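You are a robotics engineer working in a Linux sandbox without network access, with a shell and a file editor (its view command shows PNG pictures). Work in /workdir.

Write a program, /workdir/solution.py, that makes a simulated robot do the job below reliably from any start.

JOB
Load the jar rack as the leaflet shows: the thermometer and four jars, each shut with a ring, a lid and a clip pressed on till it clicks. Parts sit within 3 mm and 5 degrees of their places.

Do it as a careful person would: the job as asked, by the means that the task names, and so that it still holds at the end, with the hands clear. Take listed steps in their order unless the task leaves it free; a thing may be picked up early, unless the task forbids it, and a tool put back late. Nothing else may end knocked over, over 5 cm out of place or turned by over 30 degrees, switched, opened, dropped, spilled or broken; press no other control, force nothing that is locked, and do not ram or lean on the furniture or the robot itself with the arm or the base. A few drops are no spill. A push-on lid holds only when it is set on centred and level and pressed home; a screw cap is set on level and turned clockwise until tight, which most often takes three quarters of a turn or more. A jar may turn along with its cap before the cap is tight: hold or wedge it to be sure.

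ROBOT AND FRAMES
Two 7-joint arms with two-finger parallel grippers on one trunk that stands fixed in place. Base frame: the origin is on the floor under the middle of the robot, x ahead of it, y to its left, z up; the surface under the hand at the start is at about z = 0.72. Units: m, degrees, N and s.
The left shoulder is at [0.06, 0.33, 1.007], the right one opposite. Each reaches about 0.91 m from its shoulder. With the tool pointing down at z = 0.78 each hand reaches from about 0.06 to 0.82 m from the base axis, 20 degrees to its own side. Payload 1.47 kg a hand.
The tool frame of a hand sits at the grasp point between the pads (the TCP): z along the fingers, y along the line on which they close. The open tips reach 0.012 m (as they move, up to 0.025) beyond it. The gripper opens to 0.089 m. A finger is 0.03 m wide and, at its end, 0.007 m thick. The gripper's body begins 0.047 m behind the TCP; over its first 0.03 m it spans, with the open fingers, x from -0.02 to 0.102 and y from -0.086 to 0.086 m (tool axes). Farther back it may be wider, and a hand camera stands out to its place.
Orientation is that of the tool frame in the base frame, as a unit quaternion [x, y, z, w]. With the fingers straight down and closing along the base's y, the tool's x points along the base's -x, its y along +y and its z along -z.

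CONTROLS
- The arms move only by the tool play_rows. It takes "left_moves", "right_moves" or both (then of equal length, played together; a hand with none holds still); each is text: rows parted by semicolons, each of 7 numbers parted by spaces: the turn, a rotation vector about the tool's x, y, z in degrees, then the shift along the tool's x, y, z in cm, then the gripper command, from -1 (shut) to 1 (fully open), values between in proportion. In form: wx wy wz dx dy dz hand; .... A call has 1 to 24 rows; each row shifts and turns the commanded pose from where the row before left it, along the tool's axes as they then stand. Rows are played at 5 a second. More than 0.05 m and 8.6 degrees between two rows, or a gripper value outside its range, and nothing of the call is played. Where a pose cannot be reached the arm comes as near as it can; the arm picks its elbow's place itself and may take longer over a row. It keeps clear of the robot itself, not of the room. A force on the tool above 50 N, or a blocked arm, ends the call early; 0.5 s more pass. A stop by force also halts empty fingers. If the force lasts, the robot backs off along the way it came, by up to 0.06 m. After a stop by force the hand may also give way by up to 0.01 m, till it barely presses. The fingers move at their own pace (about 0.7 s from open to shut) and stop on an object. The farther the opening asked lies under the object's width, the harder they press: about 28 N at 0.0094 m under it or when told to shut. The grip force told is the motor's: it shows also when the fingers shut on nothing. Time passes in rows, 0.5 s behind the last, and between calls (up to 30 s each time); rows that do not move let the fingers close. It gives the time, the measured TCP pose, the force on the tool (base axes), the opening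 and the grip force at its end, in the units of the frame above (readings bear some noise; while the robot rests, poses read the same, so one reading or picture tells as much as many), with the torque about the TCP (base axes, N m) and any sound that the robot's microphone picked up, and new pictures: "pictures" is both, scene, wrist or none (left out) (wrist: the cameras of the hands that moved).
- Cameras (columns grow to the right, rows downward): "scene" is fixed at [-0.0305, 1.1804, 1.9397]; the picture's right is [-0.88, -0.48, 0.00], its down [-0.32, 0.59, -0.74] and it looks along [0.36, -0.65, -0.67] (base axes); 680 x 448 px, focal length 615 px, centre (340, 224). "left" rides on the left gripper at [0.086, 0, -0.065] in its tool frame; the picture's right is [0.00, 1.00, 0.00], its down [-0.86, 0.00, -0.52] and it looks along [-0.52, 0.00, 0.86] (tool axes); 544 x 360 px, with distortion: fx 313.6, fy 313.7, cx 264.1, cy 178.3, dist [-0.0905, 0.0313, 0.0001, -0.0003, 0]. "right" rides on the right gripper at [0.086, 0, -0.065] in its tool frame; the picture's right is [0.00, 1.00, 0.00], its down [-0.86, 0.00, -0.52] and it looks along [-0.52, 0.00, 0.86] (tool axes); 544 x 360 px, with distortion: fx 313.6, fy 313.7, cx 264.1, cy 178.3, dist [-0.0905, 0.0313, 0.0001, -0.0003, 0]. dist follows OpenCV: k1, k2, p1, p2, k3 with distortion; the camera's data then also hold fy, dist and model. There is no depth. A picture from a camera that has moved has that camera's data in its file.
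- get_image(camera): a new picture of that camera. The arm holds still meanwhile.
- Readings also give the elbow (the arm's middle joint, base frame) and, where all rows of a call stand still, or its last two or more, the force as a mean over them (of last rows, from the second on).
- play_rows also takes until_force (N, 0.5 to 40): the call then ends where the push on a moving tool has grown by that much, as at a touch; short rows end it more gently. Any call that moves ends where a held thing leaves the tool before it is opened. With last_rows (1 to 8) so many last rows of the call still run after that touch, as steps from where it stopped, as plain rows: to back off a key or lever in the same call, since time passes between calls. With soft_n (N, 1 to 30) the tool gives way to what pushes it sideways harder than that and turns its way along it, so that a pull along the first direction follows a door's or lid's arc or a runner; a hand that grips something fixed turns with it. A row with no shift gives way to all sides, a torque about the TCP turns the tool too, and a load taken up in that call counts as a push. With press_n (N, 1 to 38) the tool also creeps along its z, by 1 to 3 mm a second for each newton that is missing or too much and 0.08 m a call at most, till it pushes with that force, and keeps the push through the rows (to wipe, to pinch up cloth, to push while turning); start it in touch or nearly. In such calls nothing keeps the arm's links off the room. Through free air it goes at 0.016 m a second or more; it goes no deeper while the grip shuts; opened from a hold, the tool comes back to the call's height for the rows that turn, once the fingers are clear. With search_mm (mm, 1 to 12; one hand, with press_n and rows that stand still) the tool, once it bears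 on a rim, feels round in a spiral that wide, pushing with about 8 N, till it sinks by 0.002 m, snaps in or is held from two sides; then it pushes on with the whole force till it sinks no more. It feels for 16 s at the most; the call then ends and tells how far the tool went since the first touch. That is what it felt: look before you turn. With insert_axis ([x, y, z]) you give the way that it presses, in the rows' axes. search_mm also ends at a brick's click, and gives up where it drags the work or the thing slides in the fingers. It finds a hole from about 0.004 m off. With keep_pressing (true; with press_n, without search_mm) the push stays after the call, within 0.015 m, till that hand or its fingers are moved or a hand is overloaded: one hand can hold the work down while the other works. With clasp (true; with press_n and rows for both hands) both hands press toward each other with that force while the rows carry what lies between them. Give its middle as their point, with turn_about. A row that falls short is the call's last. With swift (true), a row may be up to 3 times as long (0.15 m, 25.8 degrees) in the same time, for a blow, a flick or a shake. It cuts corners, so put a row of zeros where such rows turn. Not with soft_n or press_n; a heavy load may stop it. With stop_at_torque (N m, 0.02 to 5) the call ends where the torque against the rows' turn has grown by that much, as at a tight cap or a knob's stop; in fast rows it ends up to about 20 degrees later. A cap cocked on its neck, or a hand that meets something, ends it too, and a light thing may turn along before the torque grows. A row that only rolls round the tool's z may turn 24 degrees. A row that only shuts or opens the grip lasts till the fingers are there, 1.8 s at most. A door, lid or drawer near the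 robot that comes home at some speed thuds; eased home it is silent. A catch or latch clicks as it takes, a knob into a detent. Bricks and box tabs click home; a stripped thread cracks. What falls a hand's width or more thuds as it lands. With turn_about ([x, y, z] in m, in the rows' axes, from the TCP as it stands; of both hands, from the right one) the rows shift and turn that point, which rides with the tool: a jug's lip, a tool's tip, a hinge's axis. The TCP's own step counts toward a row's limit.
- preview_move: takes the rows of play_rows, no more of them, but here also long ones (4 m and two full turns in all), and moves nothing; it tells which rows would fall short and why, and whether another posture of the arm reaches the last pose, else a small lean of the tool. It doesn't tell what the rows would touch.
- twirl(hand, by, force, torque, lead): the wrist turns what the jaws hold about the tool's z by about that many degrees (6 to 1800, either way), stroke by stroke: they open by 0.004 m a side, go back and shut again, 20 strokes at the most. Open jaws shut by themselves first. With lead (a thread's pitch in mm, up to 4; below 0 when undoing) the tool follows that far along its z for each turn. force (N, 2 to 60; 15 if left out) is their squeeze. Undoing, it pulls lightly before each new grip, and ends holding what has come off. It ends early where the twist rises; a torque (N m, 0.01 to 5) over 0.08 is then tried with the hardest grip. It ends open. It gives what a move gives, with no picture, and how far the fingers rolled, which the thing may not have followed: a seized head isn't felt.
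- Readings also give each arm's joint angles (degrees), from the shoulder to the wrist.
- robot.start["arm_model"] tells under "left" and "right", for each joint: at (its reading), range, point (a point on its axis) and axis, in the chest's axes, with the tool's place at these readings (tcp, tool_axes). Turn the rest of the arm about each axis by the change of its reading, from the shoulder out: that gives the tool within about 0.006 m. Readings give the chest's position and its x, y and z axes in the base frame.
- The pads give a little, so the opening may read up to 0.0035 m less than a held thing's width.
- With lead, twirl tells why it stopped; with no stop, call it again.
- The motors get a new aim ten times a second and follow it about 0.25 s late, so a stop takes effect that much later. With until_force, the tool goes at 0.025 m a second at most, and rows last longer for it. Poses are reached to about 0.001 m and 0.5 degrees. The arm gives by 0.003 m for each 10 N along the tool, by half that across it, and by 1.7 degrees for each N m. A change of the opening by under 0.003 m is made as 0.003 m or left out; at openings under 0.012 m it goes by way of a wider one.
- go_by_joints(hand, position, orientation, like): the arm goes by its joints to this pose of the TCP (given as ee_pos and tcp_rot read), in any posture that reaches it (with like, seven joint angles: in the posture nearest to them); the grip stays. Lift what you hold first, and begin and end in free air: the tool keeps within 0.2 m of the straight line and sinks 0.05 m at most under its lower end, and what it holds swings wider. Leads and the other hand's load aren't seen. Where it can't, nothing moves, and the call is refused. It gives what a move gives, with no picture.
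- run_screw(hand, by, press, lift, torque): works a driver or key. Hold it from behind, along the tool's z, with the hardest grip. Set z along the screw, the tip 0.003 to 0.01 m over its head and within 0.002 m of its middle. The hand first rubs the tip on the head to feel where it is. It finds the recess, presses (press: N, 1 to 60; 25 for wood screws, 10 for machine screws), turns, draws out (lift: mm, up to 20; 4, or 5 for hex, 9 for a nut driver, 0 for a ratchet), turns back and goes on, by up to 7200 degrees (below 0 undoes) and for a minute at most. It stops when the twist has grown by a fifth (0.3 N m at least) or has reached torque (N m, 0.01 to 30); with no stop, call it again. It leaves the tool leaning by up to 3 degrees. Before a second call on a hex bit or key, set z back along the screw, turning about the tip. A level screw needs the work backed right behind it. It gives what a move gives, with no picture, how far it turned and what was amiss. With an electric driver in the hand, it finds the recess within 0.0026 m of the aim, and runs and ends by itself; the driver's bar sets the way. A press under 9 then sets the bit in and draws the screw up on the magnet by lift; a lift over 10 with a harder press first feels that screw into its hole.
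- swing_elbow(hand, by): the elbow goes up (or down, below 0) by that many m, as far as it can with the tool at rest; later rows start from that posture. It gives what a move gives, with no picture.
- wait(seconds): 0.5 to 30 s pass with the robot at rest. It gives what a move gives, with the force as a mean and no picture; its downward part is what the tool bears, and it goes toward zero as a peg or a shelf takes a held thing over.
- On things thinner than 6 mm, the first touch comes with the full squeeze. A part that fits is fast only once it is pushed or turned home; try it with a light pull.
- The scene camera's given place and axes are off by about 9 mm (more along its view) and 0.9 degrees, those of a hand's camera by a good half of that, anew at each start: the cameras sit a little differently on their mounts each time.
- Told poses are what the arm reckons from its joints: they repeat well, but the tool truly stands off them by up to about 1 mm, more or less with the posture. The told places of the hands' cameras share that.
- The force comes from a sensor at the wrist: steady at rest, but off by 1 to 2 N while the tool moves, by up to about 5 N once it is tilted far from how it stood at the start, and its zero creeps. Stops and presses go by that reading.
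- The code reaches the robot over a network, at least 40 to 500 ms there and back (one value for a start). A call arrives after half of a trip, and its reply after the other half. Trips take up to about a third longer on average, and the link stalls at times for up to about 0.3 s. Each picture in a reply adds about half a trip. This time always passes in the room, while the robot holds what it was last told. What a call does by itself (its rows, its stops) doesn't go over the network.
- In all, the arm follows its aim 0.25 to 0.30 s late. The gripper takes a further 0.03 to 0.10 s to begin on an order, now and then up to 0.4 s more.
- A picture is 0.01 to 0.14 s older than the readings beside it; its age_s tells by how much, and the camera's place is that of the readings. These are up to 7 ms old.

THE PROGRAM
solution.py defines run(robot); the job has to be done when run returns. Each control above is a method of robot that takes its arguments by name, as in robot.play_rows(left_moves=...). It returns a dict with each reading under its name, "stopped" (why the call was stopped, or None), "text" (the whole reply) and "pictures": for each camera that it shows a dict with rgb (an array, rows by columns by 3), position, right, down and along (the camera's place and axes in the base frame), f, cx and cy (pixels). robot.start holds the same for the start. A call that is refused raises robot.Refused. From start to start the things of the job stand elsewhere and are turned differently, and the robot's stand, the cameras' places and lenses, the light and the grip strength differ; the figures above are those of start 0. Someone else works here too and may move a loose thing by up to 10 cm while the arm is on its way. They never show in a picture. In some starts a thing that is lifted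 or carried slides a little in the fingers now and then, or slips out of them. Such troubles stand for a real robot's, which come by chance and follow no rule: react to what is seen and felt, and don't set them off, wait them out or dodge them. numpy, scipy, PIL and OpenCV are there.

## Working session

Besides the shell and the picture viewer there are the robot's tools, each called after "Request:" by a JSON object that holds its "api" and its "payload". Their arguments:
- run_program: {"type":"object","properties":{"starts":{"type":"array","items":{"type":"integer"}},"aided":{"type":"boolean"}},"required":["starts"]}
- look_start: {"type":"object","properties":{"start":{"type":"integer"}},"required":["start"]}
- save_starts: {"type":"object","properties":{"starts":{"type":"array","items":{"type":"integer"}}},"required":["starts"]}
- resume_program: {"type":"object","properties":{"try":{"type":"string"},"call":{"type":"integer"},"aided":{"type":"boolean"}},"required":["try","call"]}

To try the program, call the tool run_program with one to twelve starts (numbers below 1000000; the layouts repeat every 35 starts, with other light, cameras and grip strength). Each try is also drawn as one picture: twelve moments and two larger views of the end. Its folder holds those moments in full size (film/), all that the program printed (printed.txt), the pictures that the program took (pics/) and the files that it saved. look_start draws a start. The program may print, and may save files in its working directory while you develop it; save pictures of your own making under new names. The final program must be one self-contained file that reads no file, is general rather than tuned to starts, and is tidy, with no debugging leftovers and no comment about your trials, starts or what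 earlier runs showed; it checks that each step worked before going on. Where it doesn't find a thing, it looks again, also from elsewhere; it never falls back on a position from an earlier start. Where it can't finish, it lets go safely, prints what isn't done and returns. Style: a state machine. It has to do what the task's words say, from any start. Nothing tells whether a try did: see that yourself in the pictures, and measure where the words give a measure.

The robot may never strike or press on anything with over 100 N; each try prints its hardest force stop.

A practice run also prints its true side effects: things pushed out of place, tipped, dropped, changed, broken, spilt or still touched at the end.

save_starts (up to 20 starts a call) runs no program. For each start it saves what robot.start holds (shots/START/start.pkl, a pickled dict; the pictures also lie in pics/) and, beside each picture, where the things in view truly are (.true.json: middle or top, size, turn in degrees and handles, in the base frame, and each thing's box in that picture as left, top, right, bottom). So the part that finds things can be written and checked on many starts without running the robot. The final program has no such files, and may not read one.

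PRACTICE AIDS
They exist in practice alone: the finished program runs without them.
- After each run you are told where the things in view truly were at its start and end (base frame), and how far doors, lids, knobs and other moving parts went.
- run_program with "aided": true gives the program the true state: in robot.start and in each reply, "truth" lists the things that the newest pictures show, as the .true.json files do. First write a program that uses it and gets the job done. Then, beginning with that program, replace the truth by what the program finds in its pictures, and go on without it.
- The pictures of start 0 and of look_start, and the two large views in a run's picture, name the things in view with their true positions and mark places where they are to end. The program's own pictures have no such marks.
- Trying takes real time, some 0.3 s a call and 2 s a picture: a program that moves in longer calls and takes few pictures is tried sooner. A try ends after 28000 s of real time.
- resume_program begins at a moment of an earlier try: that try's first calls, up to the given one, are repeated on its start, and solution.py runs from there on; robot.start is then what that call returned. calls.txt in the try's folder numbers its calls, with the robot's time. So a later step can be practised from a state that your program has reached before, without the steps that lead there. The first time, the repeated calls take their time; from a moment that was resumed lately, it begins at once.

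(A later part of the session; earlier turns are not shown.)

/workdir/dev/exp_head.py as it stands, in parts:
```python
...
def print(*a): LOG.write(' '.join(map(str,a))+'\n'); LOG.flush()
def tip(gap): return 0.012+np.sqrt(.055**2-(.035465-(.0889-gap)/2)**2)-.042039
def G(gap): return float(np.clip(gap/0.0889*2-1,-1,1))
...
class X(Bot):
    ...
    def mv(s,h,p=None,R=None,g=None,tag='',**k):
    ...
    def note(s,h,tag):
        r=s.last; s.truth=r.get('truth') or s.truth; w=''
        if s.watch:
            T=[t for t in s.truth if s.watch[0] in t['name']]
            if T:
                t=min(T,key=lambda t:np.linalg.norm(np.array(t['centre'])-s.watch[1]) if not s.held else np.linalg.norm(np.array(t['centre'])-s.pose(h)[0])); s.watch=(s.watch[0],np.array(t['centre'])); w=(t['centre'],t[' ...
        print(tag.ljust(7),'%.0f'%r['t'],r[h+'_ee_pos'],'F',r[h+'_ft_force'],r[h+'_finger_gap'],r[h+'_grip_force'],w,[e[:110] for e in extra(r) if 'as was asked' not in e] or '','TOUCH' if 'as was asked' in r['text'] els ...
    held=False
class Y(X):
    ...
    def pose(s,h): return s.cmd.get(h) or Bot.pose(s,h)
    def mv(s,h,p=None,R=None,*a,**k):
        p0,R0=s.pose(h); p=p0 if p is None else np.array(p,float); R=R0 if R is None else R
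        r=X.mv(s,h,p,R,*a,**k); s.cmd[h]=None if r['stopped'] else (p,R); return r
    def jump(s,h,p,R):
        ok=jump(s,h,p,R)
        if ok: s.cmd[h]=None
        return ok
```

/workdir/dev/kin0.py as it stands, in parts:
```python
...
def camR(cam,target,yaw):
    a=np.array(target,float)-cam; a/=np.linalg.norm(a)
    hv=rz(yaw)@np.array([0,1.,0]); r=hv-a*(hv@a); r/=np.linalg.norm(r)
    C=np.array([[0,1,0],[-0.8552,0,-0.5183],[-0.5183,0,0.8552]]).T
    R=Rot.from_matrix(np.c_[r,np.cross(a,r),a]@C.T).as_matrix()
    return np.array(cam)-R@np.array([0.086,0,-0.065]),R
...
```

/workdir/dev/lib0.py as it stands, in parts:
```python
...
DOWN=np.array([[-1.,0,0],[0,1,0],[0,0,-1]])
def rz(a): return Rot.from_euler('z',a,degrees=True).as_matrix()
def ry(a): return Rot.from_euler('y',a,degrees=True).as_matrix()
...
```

```bash
cd /workdir; sed -e 's/the commanded pose is now.*//' runs/009_start4/log.txt | cut -c1-190 | grep -v "0.84\|0.839"
```

```text
jump t=6.0 [ 22.  12.   0. 113.  -0.  55. 112.] [25.2, 12.7, -3.2, 112.7, 0.9, 54.8, 111.6] [ 0.1  0.2 -0.5] None
--- 0.0532 0.735 0 0 -90 0.003 0.05
down    10 [0.5373, 0.1357, 0.7574] F [0.1, 0.2, 0.2] 0.0619 0.2 ([0.537, 0.136, 0.74], -90.0, 0)  
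shut    11 [0.5373, 0.1357, 0.7574] F [-0.1, 0.1, 0.0] 0.0539 2.1 ([0.537, 0.136, 0.741], -90.0, 1)  
        12 [0.5371, 0.1357, 0.7595] F [0.3, 0.0, 0.0] 0.0536 2.2 ([0.537, 0.136, 0.742], -90.0, 1)  
        13 [0.5372, 0.1358, 0.7617] F [0.1, -0.2, -0.1] 0.0539 2.5 ([0.537, 0.136, 0.743], -90.0, 1)  
        14 [0.5373, 0.1356, 0.7651] F [0.2, -0.2, -0.2] 0.0528 0.0 ([0.537, 0.136, 0.74], -90.0, 0)  
        16 [0.537, 0.1356, 0.7779] F [-0.2, 0.1, -0.2] 0.0528 0.0 ([0.537, 0.136, 0.74], -90.0, 0)  
tight   18 [0.5369, 0.1356, 0.7778] F [0.1, 0.1, -0.2] 0.05 0.0 ([0.537, 0.136, 0.74], -90.0, 0)  
        20 [0.5369, 0.1356, 0.7778] F [0.1, 0.2, -0.3] 0.05 0.0 ([0.537, 0.136, 0.74], -90.0, 0)  
        22 [0.537, 0.1357, 0.8376] F [0.3, 0.2, -0.3] 0.05 0.0 ([0.537, 0.136, 0.74], -90.0, 0)  
        23 [0.5372, 0.1357, 0.7772] F [0.1, 0.0, 0.1] 0.05 0.0 ([0.537, 0.136, 0.74], -90.0, 0)  
back    25 [0.5383, 0.1355, 0.7644] F [-4.2, 2.3, 11.3] 0.0511 3.4 ([0.537, 0.136, 0.74], -90.0, 0)  
open    27 [0.5384, 0.1355, 0.7638] F [-0.1, 0.0, -0.1] 0.0619 0.1 ([0.537, 0.136, 0.74], -90.0, 0)  
--- 0.0532 0.7375 0 0 -90 0.02 0.045
down    32 [0.5374, 0.1987, 0.7599] F [0.1, 0.1, -0.2] 0.0619 0.0 ([0.537, 0.199, 0.74], -90.0, 0)  
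shut    34 [0.5373, 0.1987, 0.7599] F [0.1, 0.2, -0.1] 0.0539 1.8 ([0.537, 0.199, 0.741], -90.0, 2)  
        35 [0.5368, 0.1987, 0.7804] F [0.2, 0.1, -0.2] 0.0532 0.0 ([0.537, 0.199, 0.74], -90.0, 0)  
tight   37 [0.5368, 0.1987, 0.7803] F [0.3, 0.1, -0.3] 0.0451 0.1 ([0.537, 0.199, 0.74], -90.0, 0)  
        40 [0.5368, 0.1987, 0.7803] F [0.3, 0.2, -0.4] 0.0451 0.0 ([0.537, 0.199, 0.74], -90.0, 0)  
        42 [0.537, 0.1985, 0.7795] F [-0.1, 0.1, 0.0] 0.0451 0.1 ([0.537, 0.199, 0.74], -90.0, 0)  
back    44 [0.5377, 0.1986, 0.7653] F [-3.0, 1.1, 8.3] 0.0458 1.9 ([0.537, 0.199, 0.74], -90.0, 0)  
open    46 [0.5376, 0.1986, 0.7655] F [-0.1, 0.2, 0.1] 0.0619 0.0 ([0.537, 0.199, 0.74], -90.0, 0)  
--- 0.05 0.735 0 0 -90 0.02 None
down    51 [0.5371, 0.2617, 0.7574] F [0.3, 0.0, 0.1] 0.0619 0.0 ([0.537, 0.262, 0.74], -90.0, 0)  
shut    53 [0.537, 0.2617, 0.7576] F [-0.2, 0.1, 0.3] 0.0539 13.2 ([0.536, 0.262, 0.741], -90.0, 2)  
        54 [0.5369, 0.2618, 0.7763] F [0.1, 0.3, 0.0] 0.0483 0.1 ([0.537, 0.262, 0.74], -90.0, 0) ['stopped in row 3 (left hand): the held thing left the tool; 
open    55 [0.5369, 0.2618, 0.7759] F [0.1, 0.0, 0.2] 0.0623 0.0 ([0.537, 0.262, 0.74], -90.0, 0)  
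--- 0.05 0.735 0.001 0 -90 0.003 None
down    60 [0.5375, 0.3253, 0.7588] F [-2.8, 0.3, 5.2] 0.0623 0.7 ([0.537, 0.325, 0.74], -90.0, 0)  
shut    62 [0.5381, 0.3255, 0.7592] F [-1.5, 0.8, 4.9] 0.0539 13.8 ([0.538, 0.325, 0.742], -90.0, 4)  
        63 [0.5375, 0.3256, 0.7597] F [-1.0, 1.3, 2.6] 0.0539 12.9 ([0.537, 0.325, 0.743], -90.0, 4)  
        64 [0.5376, 0.3249, 0.7605] F [-0.5, 0.2, 0.2] 0.0536 11.7 ([0.537, 0.324, 0.743], -90.0, 3)  
        65 [0.5386, 0.3247, 0.7644] F [0.1, 0.3, 0.0] 0.0497 0.2 ([0.528, 0.323, 0.739], -88.0, 20) ['stops so far: 1, the hardest at 50 N', 'stopped in row 3 (left hand): the force on the t
open    66 [0.5383, 0.3247, 0.7641] F [0.1, 0.1, 0.0] 0.0623 0.2 ([0.527, 0.323, 0.739], -88.0, 20) ['stops so far: 1, the hardest at 50 N'] 
--- 0.05 0.735 -0.001 0 -90 0.003 None
        70 [0.5357, 0.1356, 0.8389] F [0.1, 0.1, 0.1] 0.0623 0.1 ([0.537, 0.136, 0.74], -90.0, 0) ['stops so far: 1, the hardest at 50 N'] 
down    72 [0.5356, 0.1359, 0.7563] F [0.0, 0.0, 0.0] 0.0623 0.1 ([0.537, 0.136, 0.74], -90.0, 0) ['stops so far: 1, the hardest at 50 N'] 
shut    74 [0.5355, 0.1359, 0.7564] F [-0.1, 0.3, 0.0] 0.0539 10.7 ([0.535, 0.136, 0.741], -90.0, 2) ['stops so far: 1, the hardest at 50 N'] 
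        75 [0.5352, 0.1358, 0.7584] F [-0.1, 0.2, -0.3] 0.0536 9.6 ([0.535, 0.136, 0.743], -90.0, 2) ['stops so far: 1, the hardest at 50 N'] 
        76 [0.5354, 0.136, 0.7605] F [0.4, 0.3, 0.0] 0.0532 8.5 ([0.535, 0.136, 0.743], -90.0, 2) ['stops so far: 1, the hardest at 50 N', 'stopped in row 2 (left hand): the held thing left 
open    78 [0.5354, 0.136, 0.7605] F [0.4, 0.5, 0.2] 0.0623 0.1 ([0.535, 0.136, 0.74], -90.0, 0) ['stops so far: 1, the hardest at 50 N'] 
--- 0.05 0.735 0.002 0 -90 0.003 None
down    83 [0.5389, 0.199, 0.7566] F [0.0, 0.3, 0.4] 0.0623 0.0 ([0.537, 0.199, 0.74], -90.0, 0) ['stops so far: 1, the hardest at 50 N'] 
shut    84 [0.539, 0.1989, 0.7567] F [-0.3, 0.1, 0.3] 0.0539 10.3 ([0.539, 0.199, 0.74], -90.0, 0) ['stops so far: 1, the hardest at 50 N'] 
        85 [0.5392, 0.1991, 0.759] F [0.3, 0.3, -0.3] 0.0536 10.5 ([0.539, 0.199, 0.742], -90.0, 0) ['stops so far: 1, the hardest at 50 N'] 
        86 [0.5391, 0.199, 0.7611] F [0.0, 0.3, 0.0] 0.0532 8.6 ([0.539, 0.199, 0.741], -90.0, 0) ['stops so far: 1, the hardest at 50 N'] 
        88 [0.5393, 0.1992, 0.765] F [-0.2, 0.3, 1.7] 0.0493 0.7 ([0.539, 0.199, 0.741], -90.0, 0) ['stops so far: 1, the hardest at 50 N', 'stopped in row 3 (left hand): the held thing left
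open    89 [0.5393, 0.1993, 0.765] F [0.4, 0.5, -0.2] 0.0623 0.0 ([0.539, 0.199, 0.74], -90.0, 0) ['stops so far: 1, the hardest at 50 N'] 
--- 0.0526 0.735 0 0 -90 0.003 None
down    94 [0.537, 0.2618, 0.7567] F [0.0, 0.2, 0.4] 0.0623 0.0 ([0.537, 0.262, 0.74], -90.0, 0) ['stops so far: 1, the hardest at 50 N'] 
shut    96 [0.537, 0.2618, 0.7568] F [-0.1, 0.3, 0.3] 0.0539 2.9 ([0.536, 0.262, 0.741], -90.0, 2) ['stops so far: 1, the hardest at 50 N'] 
        96 [0.5366, 0.2619, 0.759] F [0.1, 0.0, 0.2] 0.0536 2.1 ([0.536, 0.262, 0.742], -90.0, 2) ['stops so far: 1, the hardest at 50 N'] 
        98 [0.5368, 0.2618, 0.761] F [0.4, 0.2, 0.3] 0.0536 3.1 ([0.536, 0.262, 0.743], -90.0, 2) ['stops so far: 1, the hardest at 50 N'] 
        99 [0.5368, 0.2616, 0.7644] F [0.2, 0.1, 0.0] 0.0525 0.0 ([0.537, 0.262, 0.74], -90.0, 0) ['stops so far: 1, the hardest at 50 N'] 
        101 [0.5364, 0.2617, 0.7772] F [0.1, 0.3, -0.1] 0.0525 0.0 ([0.537, 0.262, 0.74], -90.0, 0) ['stops so far: 1, the hardest at 50 N'] 
back    103 [0.5381, 0.2616, 0.7635] F [-2.5, 0.4, 9.9] 0.0532 2.6 ([0.537, 0.262, 0.74], -90.0, 0) ['stops so far: 1, the hardest at 50 N'] 
open    105 [0.5377, 0.2618, 0.7641] F [0.1, 0.2, 0.2] 0.0623 0.1 ([0.537, 0.262, 0.74], -90.0, 0) ['stops so far: 1, the hardest at 50 N'] 
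--- 0.0526 0.735 0.001 0 -90 0.003 None
down    110 [0.538, 0.325, 0.7585] F [-1.3, 0.4, 3.2] 0.0623 0.9 ([0.527, 0.323, 0.739], -88.0, 20) ['stops so far: 1, the hardest at 50 N'] 
shut    112 [0.5377, 0.325, 0.7577] F [-0.3, 0.5, 0.6] 0.0525 0.0 ([0.528, 0.324, 0.74], -87.0, 20) ['stops so far: 1, the hardest at 50 N'] 
        113 [0.538, 0.3247, 0.7596] F [0.1, 0.1, 0.1] 0.0525 0.1 ([0.528, 0.324, 0.74], -87.0, 20) ['stops so far: 1, the hardest at 50 N'] 
        114 [0.5377, 0.3251, 0.7619] F [0.5, 0.1, 0.1] 0.0525 0.1 ([0.528, 0.324, 0.74], -87.0, 20) ['stops so far: 1, the hardest at 50 N'] 
        115 [0.5379, 0.3251, 0.7648] F [0.6, 0.2, 0.1] 0.0525 0.1 ([0.528, 0.324, 0.74], -87.0, 20) ['stops so far: 1, the hardest at 50 N'] 
        117 [0.5376, 0.3249, 0.7773] F [0.4, 0.3, 0.1] 0.0525 0.0 ([0.528, 0.324, 0.74], -87.0, 20) ['stops so far: 1, the hardest at 50 N'] 
back    119 [0.5373, 0.3249, 0.7587] F [-0.5, 0.0, 0.9] 0.0525 0.0 ([0.528, 0.324, 0.74], -87.0, 20) ['stops so far: 1, the hardest at 50 N'] 
open    120 [0.5372, 0.3249, 0.7588] F [0.0, -0.2, 0.6] 0.0616 0.1 ([0.528, 0.324, 0.74], -87.0, 20) ['stops so far: 1, the hardest at 50 N'] 
--- 0.05 0.735 0 0 -60 0.003 None
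down    126 [0.5371, 0.1363, 0.7581] F [0.2, 0.1, 0.0] 0.0616 0.1 ([0.535, 0.136, 0.74], -90.0, 0) ['stops so far: 1, the hardest at 50 N'] 
shut    128 [0.5371, 0.1364, 0.7582] F [0.1, 0.1, 0.2] 0.0528 7.9 ([0.537, 0.135, 0.743], -94.0, 5) ['stops so far: 1, the hardest at 50 N'] 
        129 [0.5371, 0.1363, 0.7601] F [0.2, 0.4, 0.4] 0.0525 6.6 ([0.537, 0.135, 0.744], -94.0, 5) ['stops so far: 1, the hardest at 50 N'] 
        130 [0.5372, 0.1363, 0.762] F [0.3, 0.3, -0.2] 0.0525 6.7 ([0.537, 0.135, 0.744], -94.0, 5) ['stops so far: 1, the hardest at 50 N', 'stopped in row 2 (left hand): the held thing lef
open    131 [0.5372, 0.1363, 0.762] F [0.4, 0.3, 0.0] 0.0616 0.1 ([0.537, 0.135, 0.74], -94.0, 0) ['stops so far: 1, the hardest at 50 N'] 
--- 0.05 0.735 0 0 -120 0.003 None
down    137 [0.5366, 0.1991, 0.7574] F [0.4, 0.3, 0.2] 0.0616 0.1 ([0.539, 0.199, 0.74], -90.0, 0) ['stops so far: 1, the hardest at 50 N'] 
shut    139 [0.5366, 0.1991, 0.7575] F [0.3, 0.2, 0.2] 0.0532 8.2 ([0.537, 0.2, 0.743], -90.0, 6) ['stops so far: 1, the hardest at 50 N'] 
        140 [0.5365, 0.1992, 0.7597] F [0.2, 0.2, 0.1] 0.0525 5.6 ([0.537, 0.2, 0.744], -90.0, 6) ['stops so far: 1, the hardest at 50 N'] 
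        141 [0.5365, 0.199, 0.7617] F [0.4, 0.5, 0.1] 0.0514 3.5 ([0.537, 0.2, 0.744], -90.0, 6) ['stops so far: 1, the hardest at 50 N'] 
        142 [0.5366, 0.1989, 0.7644] F [0.2, 0.1, 0.5] 0.0497 0.0 ([0.538, 0.199, 0.743], -90.0, 6) ['stops so far: 1, the hardest at 50 N', 'stopped in row 3 (left hand): the held thing lef
open    144 [0.5366, 0.1989, 0.7644] F [0.0, 0.1, 0.1] 0.0616 0.1 ([0.538, 0.199, 0.74], -90.0, 0) ['stops so far: 1, the hardest at 50 N'] 
--- 0.05 0.735 0.001 0.003 -90 0.003 None
down    149 [0.5378, 0.2652, 0.7576] F [0.1, 0.2, 0.2] 0.0616 0.1 ([0.537, 0.262, 0.74], -90.0, 0) ['stops so far: 1, the hardest at 50 N'] 
shut    150 [0.5378, 0.2652, 0.7578] F [0.1, 0.3, 0.4] 0.0539 13.6 ([0.537, 0.262, 0.741], -90.0, 1) ['stops so far: 1, the hardest at 50 N'] 
        151 [0.5377, 0.2653, 0.7599] F [0.3, 0.3, 0.3] 0.0536 11.8 ([0.537, 0.262, 0.742], -90.0, 1) ['stops so far: 1, the hardest at 50 N'] 
        153 [0.5379, 0.2655, 0.7616] F [0.3, 0.2, 0.3] 0.0532 10.0 ([0.537, 0.262, 0.743], -90.0, 1) ['stops so far: 1, the hardest at 50 N'] 
        155 [0.538, 0.2649, 0.7647] F [0.4, 0.1, 0.1] 0.0504 0.1 ([0.532, 0.261, 0.741], -89.0, 11) ['stops so far: 1, the hardest at 50 N', 'stopped in row 3 (left hand): the held thing lef
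open    156 [0.5381, 0.2652, 0.7646] F [0.3, 0.2, 0.3] 0.0623 0.3 ([0.532, 0.261, 0.741], -89.0, 11) ['stops so far: 1, the hardest at 50 N'] 
--- 0.0532 0.735 0.001 0.003 -90 0.003 0.0
down    161 [0.5375, 0.3283, 0.7575] F [-0.3, 0.3, 0.8] 0.0623 0.1 ([0.528, 0.324, 0.74], -87.0, 20) ['stops so far: 1, the hardest at 50 N'] 
shut    163 [0.5377, 0.3285, 0.7571] F [-0.2, 0.2, 0.1] 0.0532 0.0 ([0.527, 0.325, 0.739], -85.0, 20) ['stops so far: 1, the hardest at 50 N'] 
        164 [0.5379, 0.3286, 0.7594] F [0.5, 0.1, 0.3] 0.0532 0.0 ([0.527, 0.325, 0.739], -84.0, 20) ['stops so far: 1, the hardest at 50 N'] 
        165 [0.538, 0.3286, 0.7612] F [0.3, -0.1, 0.5] 0.0532 0.0 ([0.527, 0.325, 0.739], -84.0, 20) ['stops so far: 1, the hardest at 50 N'] 
        166 [0.5377, 0.3285, 0.7644] F [0.0, 0.1, 0.3] 0.0532 0.0 ([0.527, 0.325, 0.739], -84.0, 20) ['stops so far: 1, the hardest at 50 N'] 
        168 [0.5382, 0.3282, 0.7774] F [0.4, 0.4, -0.1] 0.0532 0.1 ([0.527, 0.325, 0.739], -84.0, 20) ['stops so far: 1, the hardest at 50 N'] 
tight   170 [0.5382, 0.3282, 0.7772] F [0.5, 0.6, 0.0] 0.0 20.6 ([0.527, 0.325, 0.739], -84.0, 20) ['stops so far: 1, the hardest at 50 N'] 
        172 [0.5381, 0.3282, 0.7772] F [0.4, 0.3, 0.1] 0.0 20.2 ([0.527, 0.325, 0.739], -84.0, 20) ['stops so far: 1, the hardest at 50 N'] 
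        174 [0.5378, 0.3278, 0.8376] F [0.0, 0.3, 0.3] 0.0 20.2 ([0.527, 0.325, 0.739], -84.0, 20) ['stops so far: 1, the hardest at 50 N'] 
        175 [0.5385, 0.3281, 0.777] F [0.4, -0.1, 0.2] 0.0 20.7 ([0.527, 0.325, 0.739], -84.0, 20) ['stops so far: 1, the hardest at 50 N'] 
back    177 [0.5399, 0.328, 0.7691] F [-9.2, -0.3, 22.8] 0.0 21.9 ([0.527, 0.325, 0.744], -84.0, 0) ['stops so far: 1, the hardest at 50 N'] 
open    180 [0.5398, 0.3279, 0.7693] F [0.2, 0.4, 0.4] 0.0616 0.1 ([0.534, 0.326, 0.74], -86.0, 0) ['stops so far: 1, the hardest at 50 N'] 
```

```bash
cd /workdir; sed -i "s/if 'as was asked' not in e\]/if 'as was asked' not in e and 'stops so far' not in e]/; s/e\[:110\]/e[:70]/" dev/exp_head.py; cat dev/lib0.py dev/kin0.py dev/exp_head.py > solution.py; cat >> solution.py <<'EOF'
def run(robot):
    b=Y(robot); T=b.truth=robot.start['truth']; mv=b.mv
    rings=sorted([t for t in T if 'rubber' in t['name']],key=lambda t:t['centre'][1])
    u,v,_=rings[0]['centre']
    h='left'; R=rz(-90)@DOWN
    b.jump('right',*camR(np.array([u-0.035,v-0.10,0.775]),[u,v,0.742],70))
    b.jump(h,[u,v,0.9],R)
    def ring(): return b.watch[1]
    def feather(p):
        for gp in (0.0545,0.0541,0.0537,0.0533,0.0529,0.0525):
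            r=mv(h,g=G(gp),tail=2,tag='f%.4f'%gp)
            w=robot.wait(seconds=0.5); print('    wait',w[h+'_grip_force'],w[h+'_finger_gap'])
            r=mv(h,p+[0,0,0.008],step=0.003,tail=1,tag='try')
            if ring()[2]>p[2]-tip(0.054)+0.008: return True
            mv(h,g=G(0.060),tail=1); mv(h,p,step=0.003)
        return False
    b.watch=('rubber',np.array([u,v,0.74])); p=np.array([u,v,0.734+tip(0.054)])
    mv(h,[u,v,0.80],R,g=G(0.060),step=0.03); mv(h,p,step=0.01,tail=1,tag='down')
    robot.get_image(camera='right')
    mv(h,g=G(0.050),tail=2,tag='shut')
    for i in range(3): mv(h,tag='still')
    robot.get_image(camera='right')
    mv(h,p+[0,0,0.005],step=0.003,until_force=1.0,tag='uf'); robot.get_image(camera='right')
    mv(h,g=G(0.060),tail=2); mv(h,p,step=0.003)
    if feather(p):
        mv(h,p+[0,0,0.03],step=0.01,tag='up'); robot.get_image(camera='right')
        mv(h,p+[-0.08,0.02,0.03],step=0.03,tag='side'); robot.get_image(camera='right')
        mv(h,p+[-0.08,0.02,0.0],step=0.01,tag='low')
        for gp in(0.050,0.046,0.0):
            mv(h,g=G(gp),tail=2,tag='tight')
            for i in range(3): mv(h,tail=4,tag='still')
        mv(h,g=G(0.060),tail=2,tag='open')
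        for gp in(0.050,0.0):
            c=ring(); q=np.array([c[0],c[1],0.7205+tip(0.054)])
            mv(h,q+[0,0,0.02],g=G(0.064)); mv(h,q,step=0.005,tail=1,tag='down'); mv(h,g=G(gp),tail=2,tag='shut')
            for dz in(0.003,0.007,0.02): mv(h,q+[0,0,dz],step=0.004,tail=1)
            mv(h,q+[0,0,0.002],step=0.005); mv(h,g=G(0.064),tail=2)
    mv(h,b.pose(h)[0]*[1,1,0]+[0,0,0.85])
    u,v,_=rings[1]['centre']; b.watch=('rubber',np.array([u,v,0.74]))
    for yaw,gp,tilt in((-78.75,0.050,0),(-78.75,0.0,0),(-56.25,0.0,0),(-78.75,0.049,12)):
        print('---',yaw,gp,tilt); c=ring(); R=rz(yaw)@ry(-tilt)@DOWN
        p=np.array([c[0],c[1],0.734+0.015*np.sin(np.radians(tilt))])-R[:,2]*tip(0.054)
        mv(h,p+[0,0,0.07],R,g=G(0.060),step=0.03); mv(h,p,step=0.01,tail=1,tag='down'); mv(h,g=G(gp),tail=2,tag='shut')
        for dz in(0.002,0.004,0.007,0.02):
            if mv(h,p+[0,0,dz],step=0.004,tail=1)['stopped']: break
        else:
            if ring()[2]>0.75: mv(h,tail=10); mv(h,p+[0,0,0.001],step=0.004)
        mv(h,g=G(0.060),tail=2,tag='open'); mv(h,p+[0,0,0.07])
EOF
python3 -c "import ast;ast.parse(open('solution.py').read())"
```

```text
(no output)
```

Request:
{"api": "run_program", "payload": {"starts": [4], "aided": true}}

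```text
start 4: the program ran to its end; ended at 121 s after 80 calls; force stops 3, the hardest at 69 N; side effects: jar board is still touched; picture: runs/010_start4/film.png
truly, at the start (base frame, m): jar rack middle [0.651, -0.036, 0.751], turned -83.0 degrees; cherry jar middle [0.622, 0.315, 0.769], turned -90.0 degrees; rubber sealing ring middle [0.537, 0.325, 0.74], turned -90.0 degrees; glass jar lid middle [0.527, -0.214, 0.737], turned -138.0 degrees; cherry jar middle [0.622, 0.23, 0.769], turned -90.0 degrees; rubber sealing ring middle [0.537, 0.262, 0.74], turned -90.0 degrees; glass jar lid middle [0.448, -0.33, 0.728], turned -6.0 degrees; cherry jar middle [0.748, 0.316, 0.769], turned -100.0 degrees; rubber sealing ring middle [0.537, 0.199, 0.74], turned -90.0 degrees; glass jar lid middle [0.667, -0.222, 0.737], turned -90.0 degrees; cherry jar middle [0.707, 0.23, 0.769], turned -90.0 degrees; rubber sealing ring middle [0.537, 0.136, 0.74], turned -90.0 degrees; glass jar lid middle [0.667, -0.307, 0.737], turned -90.0 degrees; preserving thermometer middle [0.692, 0.14, 0.798], turned -90.0 degrees; spring clip middle [0.55, -0.395, 0.753], turned -90.0 degrees; spring clip middle [0.766, -0.396, 0.732], turned -5.0 degrees
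truly, at the end (base frame, m): jar rack middle [0.651, -0.036, 0.751], turned -83.0 degrees; cherry jar middle [0.614, 0.312, 0.769], turned -90.0 degrees; rubber sealing ring middle [0.528, 0.323, 0.74], turned -90.0 degrees; glass jar lid middle [0.527, -0.214, 0.737], turned -138.0 degrees; cherry jar middle [0.617, 0.229, 0.769], turned -90.0 degrees; rubber sealing ring middle [0.528, 0.26, 0.74], turned -90.0 degrees; glass jar lid middle [0.448, -0.33, 0.728], turned -6.0 degrees; cherry jar middle [0.739, 0.313, 0.769], turned -100.0 degrees; rubber sealing ring middle [0.51, 0.19, 0.739], turned -88.0 degrees; glass jar lid middle [0.667, -0.222, 0.737], turned -90.0 degrees; cherry jar middle [0.698, 0.227, 0.769], turned -90.0 degrees; rubber sealing ring middle [0.528, 0.134, 0.74], turned -90.0 degrees; glass jar lid middle [0.667, -0.307, 0.737], turned -90.0 degrees; preserving thermometer middle [0.682, 0.137, 0.798], turned -90.0 degrees; spring clip middle [0.55, -0.395, 0.753], turned -90.0 degrees; spring clip middle [0.766, -0.396, 0.732], turned -5.0 degrees
```

```bash
cd /workdir; cut -c1-170 runs/010_start4/log.txt; ls runs/010_start4/pics
```

```text
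jump t=4.9 [ 44.  40.   0. 101.  87.  17.  73.] [44.0, 39.7, 0.4, 101.0, 86.5, 17.0, 73.3] [ 0.1 -0.2  0.2] None
jump t=10.9 [ 22.  12.   0. 113.  -0.  55. 112.] [24.8, 12.7, -2.9, 112.7, 0.9, 54.8, 111.8] [ 0.2 -0.1 -0.4] None
        13 [0.54, 0.1351, 0.8137] F [2.5, 0.7, -1.0] 0.0595 0.0 ([0.537, 0.136, 0.74], -90.0, 0) ['stopped in row 4 (right hand): the force on the tool passed its limit '
down    15 [0.5445, 0.132, 0.7997] F [1.5, 2.0, 0.3] 0.0598 0.1 ([0.537, 0.136, 0.74], -90.0, 0) ['stopped in row 6 (left hand): the force on the tool passed its limit a'
shut    16 [0.5441, 0.1325, 0.8007] F [0.0, 0.7, 0.1] 0.05 0.1 ([0.537, 0.136, 0.74], -90.0, 0)  
still   17 [0.5441, 0.1325, 0.8007] F [-0.2, 0.9, 0.3] 0.05 0.1 ([0.537, 0.136, 0.74], -90.0, 0)  
still   18 [0.5441, 0.1326, 0.8007] F [-0.5, 0.7, 0.2] 0.05 0.0 ([0.537, 0.136, 0.74], -90.0, 0)  
still   19 [0.5441, 0.1326, 0.8007] F [-0.4, 0.7, 0.1] 0.05 0.1 ([0.537, 0.136, 0.74], -90.0, 0)  
uf      20 [0.5442, 0.1325, 0.8006] F [0.4, 0.3, -0.2] 0.05 0.1 ([0.537, 0.136, 0.74], -90.0, 0)  TOUCH
        21 [0.5443, 0.1325, 0.8008] F [0.2, 0.3, -0.1] 0.0598 0.1 ([0.537, 0.136, 0.74], -90.0, 0)  
        24 [0.547, 0.1304, 0.7962] F [0.1, 0.6, -0.5] 0.0598 0.0 ([0.537, 0.136, 0.74], -90.0, 0) ['stopped in row 13 (left hand): the force on the tool passed its limit 
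f0.0545 26 [0.5473, 0.1308, 0.7971] F [0.0, 1.0, -1.1] 0.0549 0.1 ([0.537, 0.136, 0.74], -90.0, 0)  
    wait 0.0 0.0549
try     30 [0.5444, 0.13, 0.7856] F [-1.4, -1.3, 29.1] 0.0549 0.0 ([0.537, 0.136, 0.74], -90.0, 0)  
        32 [0.5443, 0.1305, 0.786] F [0.3, 1.1, 0.0] 0.0598 0.1 ([0.537, 0.136, 0.74], -90.0, 0)  
        34 [0.5458, 0.129, 0.7849] F [-4.9, -0.2, 39.0] 0.0598 0.0 ([0.537, 0.136, 0.74], -90.0, 0)  
f0.0541 35 [0.546, 0.1288, 0.7848] F [-4.7, 0.2, 39.5] 0.0539 0.1 ([0.537, 0.136, 0.74], -90.0, 0)  
    wait 0.1 0.0539
try     38 [0.5445, 0.1295, 0.7851] F [0.6, -1.9, 26.4] 0.0539 0.0 ([0.537, 0.136, 0.74], -90.0, 0)  
        40 [0.5449, 0.1304, 0.7856] F [0.1, 0.9, 0.3] 0.0598 0.0 ([0.537, 0.136, 0.74], -90.0, 0)  
        41 [0.546, 0.1292, 0.785] F [-5.2, 0.1, 39.2] 0.0598 0.1 ([0.537, 0.136, 0.74], -90.0, 0)  
f0.0537 43 [0.5461, 0.1288, 0.7848] F [-5.0, 0.0, 39.4] 0.0539 0.0 ([0.537, 0.136, 0.74], -90.0, 0)  
    wait 0.0 0.0539
try     45 [0.5442, 0.1296, 0.7849] F [0.3, -1.7, 26.3] 0.0539 0.1 ([0.537, 0.136, 0.74], -90.0, 0)  
        47 [0.5442, 0.1305, 0.7857] F [0.4, 0.9, -0.2] 0.0598 0.1 ([0.537, 0.136, 0.74], -90.0, 0)  
        49 [0.5461, 0.129, 0.7849] F [-4.8, -0.3, 39.1] 0.0598 0.1 ([0.537, 0.136, 0.74], -90.0, 0)  
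f0.0533 50 [0.5463, 0.1288, 0.7848] F [-5.3, 0.3, 39.6] 0.0528 0.0 ([0.537, 0.136, 0.74], -90.0, 0)  
    wait 0.0 0.0528
try     53 [0.5443, 0.1295, 0.7847] F [-0.2, -1.9, 26.5] 0.0528 0.0 ([0.537, 0.136, 0.74], -90.0, 0)  
        55 [0.5445, 0.1304, 0.7856] F [0.4, 0.8, -0.1] 0.0598 0.1 ([0.537, 0.136, 0.74], -90.0, 0)  
        56 [0.5462, 0.1287, 0.785] F [-5.0, 0.2, 39.2] 0.0598 0.0 ([0.537, 0.136, 0.74], -90.0, 0)  
f0.0529 58 [0.5462, 0.1286, 0.7849] F [-3.4, -0.3, 39.0] 0.0528 0.0 ([0.537, 0.136, 0.74], -90.0, 0)  
    wait 0.1 0.0528
try     60 [0.5445, 0.1296, 0.7849] F [0.4, -1.5, 26.3] 0.0528 0.0 ([0.537, 0.136, 0.74], -90.0, 0)  
        62 [0.5448, 0.1304, 0.7856] F [0.0, 0.8, 0.1] 0.0598 0.0 ([0.537, 0.136, 0.74], -90.0, 0)  
        64 [0.546, 0.1289, 0.7849] F [-3.6, -0.2, 38.9] 0.0598 0.2 ([0.537, 0.136, 0.74], -90.0, 0)  
f0.0525 65 [0.5459, 0.1286, 0.7847] F [-3.7, -0.5, 38.7] 0.0528 0.1 ([0.537, 0.136, 0.74], -90.0, 0)  
    wait 0.0 0.0528
try     68 [0.5443, 0.1295, 0.7851] F [-0.1, -1.5, 26.6] 0.0528 0.1 ([0.537, 0.136, 0.74], -90.0, 0)  
        70 [0.5448, 0.1303, 0.7856] F [0.4, 0.9, 0.2] 0.0598 0.0 ([0.537, 0.136, 0.74], -90.0, 0)  
        71 [0.546, 0.1289, 0.7847] F [-5.3, 0.2, 39.3] 0.0598 0.0 ([0.537, 0.136, 0.74], -90.0, 0)  
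        72 [0.5363, 0.1358, 0.8519] F [0.0, 0.4, -0.2] 0.0598 0.1 ([0.537, 0.136, 0.74], -90.0, 0)  
--- -78.75 0.05 0
        74 [0.5359, 0.1986, 0.8284] F [0.0, 0.1, 0.0] 0.0598 0.1 ([0.537, 0.199, 0.74], -90.0, 0)  
down    76 [0.5361, 0.1988, 0.7576] F [0.1, 0.2, 0.6] 0.0598 0.2 ([0.537, 0.199, 0.74], -90.0, 0)  
shut    78 [0.5366, 0.1985, 0.7577] F [0.4, 0.1, 0.0] 0.0528 7.8 ([0.536, 0.198, 0.741], -90.0, 1)  
        79 [0.5365, 0.1985, 0.76] F [0.0, 0.4, -0.1] 0.0528 7.3 ([0.536, 0.198, 0.743], -90.0, 1)  
        80 [0.5364, 0.1986, 0.7619] F [0.0, 0.0, -0.2] 0.0525 6.9 ([0.536, 0.198, 0.743], -90.0, 2)  
        81 [0.5361, 0.1984, 0.7651] F [-0.1, 0.1, -0.3] 0.0497 0.0 ([0.536, 0.198, 0.74], -90.0, 0) ['stopped in row 2 (left hand): the held thing left the tool; the comm
open    83 [0.5361, 0.1984, 0.7651] F [-0.2, 0.2, -0.3] 0.0605 0.0 ([0.536, 0.198, 0.74], -90.0, 0)  
        84 [0.5366, 0.1993, 0.8258] F [-0.2, 0.1, 0.1] 0.0605 0.1 ([0.536, 0.198, 0.74], -90.0, 0)  
--- -78.75 0.0 0
        84 [0.5364, 0.1984, 0.8259] F [-0.2, 0.1, 0.0] 0.0605 0.0 ([0.536, 0.198, 0.74], -90.0, 0)  
down    87 [0.5369, 0.1981, 0.7577] F [-2.2, -0.2, 5.3] 0.0609 1.1 ([0.536, 0.198, 0.74], -90.0, 0)  
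shut    88 [0.5359, 0.1985, 0.756] F [-0.2, 0.2, 1.3] 0.0528 27.4 ([0.535, 0.199, 0.741], -90.0, 0)  
        89 [0.5362, 0.1981, 0.7576] F [0.1, 0.3, 0.0] 0.0528 27.6 ([0.535, 0.199, 0.742], -90.0, 0)  
        91 [0.5362, 0.1982, 0.7594] F [-0.1, 0.2, 0.0] 0.0522 28.0 ([0.535, 0.198, 0.744], -90.0, 5)  
        93 [0.536, 0.198, 0.7626] F [-0.3, 0.0, 0.0] 0.0493 28.0 ([0.535, 0.198, 0.743], -90.0, 4)  
        94 [0.5366, 0.1978, 0.7729] F [0.1, 0.2, 0.2] 0.0 17.4 ([0.528, 0.195, 0.739], -84.0, 21) ['stopped in row 4 (left hand): the held thing left the tool; the comman
open    96 [0.5364, 0.1979, 0.7729] F [0.3, 0.5, 0.2] 0.0598 0.1 ([0.529, 0.196, 0.74], -87.0, 20)  
        96 [0.5357, 0.1979, 0.8264] F [-0.1, 0.2, 0.0] 0.0598 0.2 ([0.527, 0.196, 0.739], -87.0, 20)  
--- -56.25 0.0 0
        98 [0.5271, 0.1957, 0.8264] F [0.3, 0.2, 0.2] 0.0598 0.1 ([0.527, 0.196, 0.739], -86.0, 20)  
down    100 [0.5286, 0.197, 0.7587] F [-0.2, 2.5, 6.2] 0.0609 1.9 ([0.527, 0.196, 0.739], -84.0, 20)  
shut    102 [0.5345, 0.2001, 0.7643] F [5.9, 6.5, 11.8] 0.0336 27.9 ([0.526, 0.195, 0.739], -83.0, 20)  
        103 [0.5334, 0.1995, 0.7642] F [5.1, 5.3, 7.5] 0.0336 27.8 ([0.525, 0.194, 0.739], -84.0, 20)  
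        104 [0.5329, 0.1993, 0.7642] F [6.6, 4.7, 5.7] 0.0336 27.9 ([0.524, 0.194, 0.739], -84.0, 20)  
        105 [0.5316, 0.1987, 0.7645] F [5.9, 3.1, 0.0] 0.0336 27.9 ([0.523, 0.194, 0.739], -85.0, 20)  
        106 [0.5263, 0.1962, 0.7746] F [0.3, 0.1, 0.4] 0.0115 2.6 ([0.511, 0.191, 0.739], -87.0, 19) ['stopped in row 5 (left hand): the held thing left the tool; the com
open    108 [0.5265, 0.196, 0.7748] F [0.3, 0.2, 0.3] 0.0598 0.0 ([0.511, 0.191, 0.739], -87.0, 19)  
        109 [0.5265, 0.1959, 0.8263] F [0.4, 0.1, -0.3] 0.0598 0.0 ([0.511, 0.191, 0.739], -87.0, 19)  
--- -78.75 0.049 12
        110 [0.51, 0.1955, 0.8293] F [0.4, 0.2, 0.3] 0.0598 0.0 ([0.511, 0.191, 0.739], -87.0, 19)  
down    113 [0.5137, 0.1964, 0.763] F [1.6, 1.4, 6.8] 0.0612 2.3 ([0.512, 0.191, 0.739], -87.0, 19)  
shut    114 [0.5159, 0.197, 0.7658] F [3.2, 3.1, 10.7] 0.0504 3.4 ([0.512, 0.191, 0.739], -88.0, 19)  
        115 [0.5147, 0.197, 0.7662] F [1.7, 2.9, 9.0] 0.0504 2.7 ([0.511, 0.191, 0.739], -88.0, 19)  
        116 [0.5134, 0.1966, 0.7669] F [1.7, 1.9, 7.0] 0.05 1.6 ([0.511, 0.191, 0.739], -88.0, 19)  
        117 [0.5119, 0.1964, 0.7677] F [0.4, 1.5, 5.0] 0.0497 1.3 ([0.511, 0.191, 0.739], -89.0, 19)  
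        119 [0.5101, 0.1953, 0.7786] F [0.4, 0.2, -0.1] 0.0493 0.1 ([0.509, 0.19, 0.739], -88.0, 19)  
open    120 [0.5101, 0.1954, 0.7785] F [0.4, 0.5, 0.0] 0.0598 0.1 ([0.51, 0.19, 0.739], -88.0, 19)  
        121 [0.5098, 0.196, 0.8282] F [-0.2, 0.5, 0.2] 0.0598 0.1 ([0.51, 0.19, 0.739], -88.0, 19)  
000_left.json
000_left.png
000_right.json
000_right.png
000_scene.json
000_scene.png
006_right.json
006_right.png
012_right.json
012_right.png
014_right.json
014_right.png
```

```bash
cd /workdir; cat dev/lib0.py dev/kin0.py dev/exp_head.py > solution.py; cat >> solution.py <<'EOF'
def run(robot):
    b=Y(robot); T=b.truth=robot.start['truth']; mv=b.mv
    rings=sorted([t for t in T if 'rubber' in t['name']],key=lambda t:t['centre'][1])
    u,v,_=rings[0]['centre']
    h='left'; R=rz(-90)@DOWN
    b.jump(h,[u,v,0.9],R)
    def ring(): return b.watch[1]
    def feather(p):
        for gp in (0.0545,0.0541,0.0537,0.0533,0.0529,0.0525):
            r=mv(h,g=G(gp),tail=2,tag='f%.4f'%gp)
            w=robot.wait(seconds=0.5); print('    wait',w[h+'_grip_force'],w[h+'_finger_gap'])
            r=mv(h,p+[0,0,0.010],step=0.003,tail=1,tag='try')
            if ring()[2]>0.747: return True
            mv(h,g=G(0.060),tail=1); mv(h,p,step=0.003)
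        return False
    b.watch=('rubber',np.array([u,v,0.74])); p=np.array([u,v,0.734+tip(0.054)])
    mv(h,[u,v,0.80],R,g=G(0.060),step=0.03); mv(h,p,step=0.01,tail=1,tag='down')
    mv(h,g=G(0.050),tail=2,tag='shut')
    for i in range(2): mv(h,tag='still')
    mv(h,p+[0,0,0.005],step=0.003,until_force=1.0,tag='uf',pictures='wrist')
    mv(h,g=G(0.060),tail=2); mv(h,p,step=0.003)
    if feather(p):
        mv(h,p+[0,0,0.03],step=0.01,tag='up')
        mv(h,p+[-0.08,0.0,0.03],step=0.03,tag='side')
        mv(h,p+[-0.08,0.0,-0.004],step=0.01,tag='low')
        for gp in(0.050,0.046,0.0):
            mv(h,g=G(gp),tail=2,tag='tight')
            for i in range(2): mv(h,tail=4,tag='still')
        mv(h,g=G(0.060),tail=2,tag='open')
        for gp in(0.050,0.0):
            c=ring(); q=np.array([c[0],c[1],0.7205+tip(0.054)])
            mv(h,q+[0,0,0.02],g=G(0.064)); mv(h,q,step=0.005,tail=1,tag='down'); mv(h,g=G(gp),tail=2,tag='shut')
            for dz in(0.003,0.007,0.02): mv(h,q+[0,0,dz],step=0.004,tail=1)
            mv(h,q+[0,0,0.002],step=0.005); mv(h,g=G(0.064),tail=2)
    mv(h,b.pose(h)[0]*[1,1,0]+[0,0,0.85])
    b.jump(h,[0.45,0.4,1.0],R)
    b.jump('right',*camR(np.array([u-0.03,v-0.13,0.765]),[u,v,0.735],77)); robot.get_image(camera='right')
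EOF
python3 -c "import ast;ast.parse(open('solution.py').read())"
```

```text
(no output)
```

Request:
{"api": "run_program", "payload": {"starts": [4,32], "aided": true}}

```text
start 4: the program ran to its end; ended at 84 s after 50 calls; force stops 1, the hardest at 58 N; side effects: none; picture: runs/011_start4/film.png
truly, at the start (base frame, m): jar rack middle [0.651, -0.036, 0.751], turned -83.0 degrees; cherry jar middle [0.622, 0.315, 0.769], turned -90.0 degrees; rubber sealing ring middle [0.537, 0.325, 0.74], turned -90.0 degrees; glass jar lid middle [0.527, -0.214, 0.737], turned -138.0 degrees; cherry jar middle [0.622, 0.23, 0.769], turned -90.0 degrees; rubber sealing ring middle [0.537, 0.262, 0.74], turned -90.0 degrees; glass jar lid middle [0.448, -0.33, 0.728], turned -6.0 degrees; cherry jar middle [0.748, 0.316, 0.769], turned -100.0 degrees; rubber sealing ring middle [0.537, 0.199, 0.74], turned -90.0 degrees; glass jar lid middle [0.667, -0.222, 0.737], turned -90.0 degrees; cherry jar middle [0.707, 0.23, 0.769], turned -90.0 degrees; rubber sealing ring middle [0.537, 0.136, 0.74], turned -90.0 degrees; glass jar lid middle [0.667, -0.307, 0.737], turned -90.0 degrees; preserving thermometer middle [0.692, 0.14, 0.798], turned -90.0 degrees; spring clip middle [0.55, -0.395, 0.753], turned -90.0 degrees; spring clip middle [0.766, -0.396, 0.732], turned -5.0 degrees
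truly, at the end (base frame, m): jar rack middle [0.651, -0.036, 0.751], turned -83.0 degrees; cherry jar middle [0.657, 0.337, 0.769], turned -86.0 degrees; rubber sealing ring middle [0.572, 0.342, 0.74], turned -87.0 degrees; glass jar lid middle [0.527, -0.214, 0.737], turned -138.0 degrees; cherry jar middle [0.679, 0.274, 0.769], turned -91.0 degrees; rubber sealing ring middle [0.567, 0.276, 0.74], turned -58.0 degrees; glass jar lid middle [0.448, -0.33, 0.728], turned -6.0 degrees; cherry jar middle [0.833, 0.343, 0.746], turned -89.0 degrees; rubber sealing ring middle [0.611, 0.255, 0.737], turned -89.0 degrees; glass jar lid middle [0.667, -0.222, 0.737], turned -90.0 degrees; cherry jar middle [0.746, 0.255, 0.769], turned -87.0 degrees; rubber sealing ring middle [0.456, 0.136, 0.721], turned -90.0 degrees; glass jar lid middle [0.667, -0.307, 0.737], turned -90.0 degrees; preserving thermometer middle [0.736, 0.165, 0.798], turned -87.0 degrees; spring clip middle [0.55, -0.395, 0.753], turned -90.0 degrees; spring clip middle [0.766, -0.396, 0.732], turned -5.0 degrees

start 32: the program ran to its end; ended at 86 s after 50 calls; force stops 1, the hardest at 71 N; side effects: none; picture: runs/011_start32/film.png
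truly, at the start (base frame, m): jar rack middle [0.618, 0.079, 0.751], turned -89.0 degrees; cherry jar middle [0.622, 0.415, 0.769], turned -90.0 degrees; rubber sealing ring middle [0.537, 0.425, 0.74], turned -90.0 degrees; glass jar lid middle [0.577, -0.122, 0.737], turned -90.0 degrees; cherry jar middle [0.622, 0.33, 0.769], turned -90.0 degrees; rubber sealing ring middle [0.537, 0.362, 0.74], turned -90.0 degrees; glass jar lid middle [0.549, -0.215, 0.737], turned 3.0 degrees; cherry jar middle [0.707, 0.402, 0.769], turned -99.0 degrees; rubber sealing ring middle [0.537, 0.299, 0.74], turned -90.0 degrees; glass jar lid middle [0.675, -0.111, 0.737], turned 83.0 degrees; cherry jar middle [0.707, 0.33, 0.769], turned -90.0 degrees; rubber sealing ring middle [0.537, 0.236, 0.74], turned -90.0 degrees; glass jar lid middle [0.761, -0.255, 0.735], turned -24.0 degrees; preserving thermometer middle [0.692, 0.24, 0.798], turned -90.0 degrees; spring clip middle [0.49, -0.164, 0.735], turned 125.0 degrees; spring clip middle [0.502, -0.347, 0.732], turned 152.0 degrees
truly, at the end (base frame, m): jar rack middle [0.618, 0.079, 0.751], turned -89.0 degrees; cherry jar middle [0.646, 0.439, 0.769], turned -83.0 degrees; rubber sealing ring middle [0.558, 0.448, 0.74], turned -92.0 degrees; cherry jar middle [0.671, 0.388, 0.769], turned -99.0 degrees; rubber sealing ring middle [0.597, 0.392, 0.738], turned -136.0 degrees; cherry jar middle [0.727, 0.42, 0.769], turned -101.0 degrees; rubber sealing ring middle [0.596, 0.381, 0.741], turned -8.0 degrees; glass jar lid middle [0.675, -0.111, 0.737], turned 83.0 degrees; cherry jar middle [0.725, 0.348, 0.769], turned -92.0 degrees; rubber sealing ring middle [0.456, 0.236, 0.721], turned -90.0 degrees; glass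 jar lid middle [0.761, -0.255, 0.735], turned -24.0 degrees; preserving thermometer middle [0.707, 0.257, 0.798], turned -92.0 degrees; spring clip middle [0.735, -0.135, 0.735], turned -122.0 degrees; jar board middle [0.641, 0.351, 0.742], turned -92.0 degrees; yellow t-shirt middle [0.611, 0.605, 0.755], its own corners (two of the hem, then the upper outer ends) [[0.524, 0.584, 0.729], [0.605, 0.57, 0.722], [0.689, 0.534, 0.721], [0.57, 0.689, 0.727]], the middle of its top edge [0.696, 0.64, 0.731], 21% lying open; bottling leaflet middle [0.884, 0.048, 0.853], turned -89.0 degrees
```

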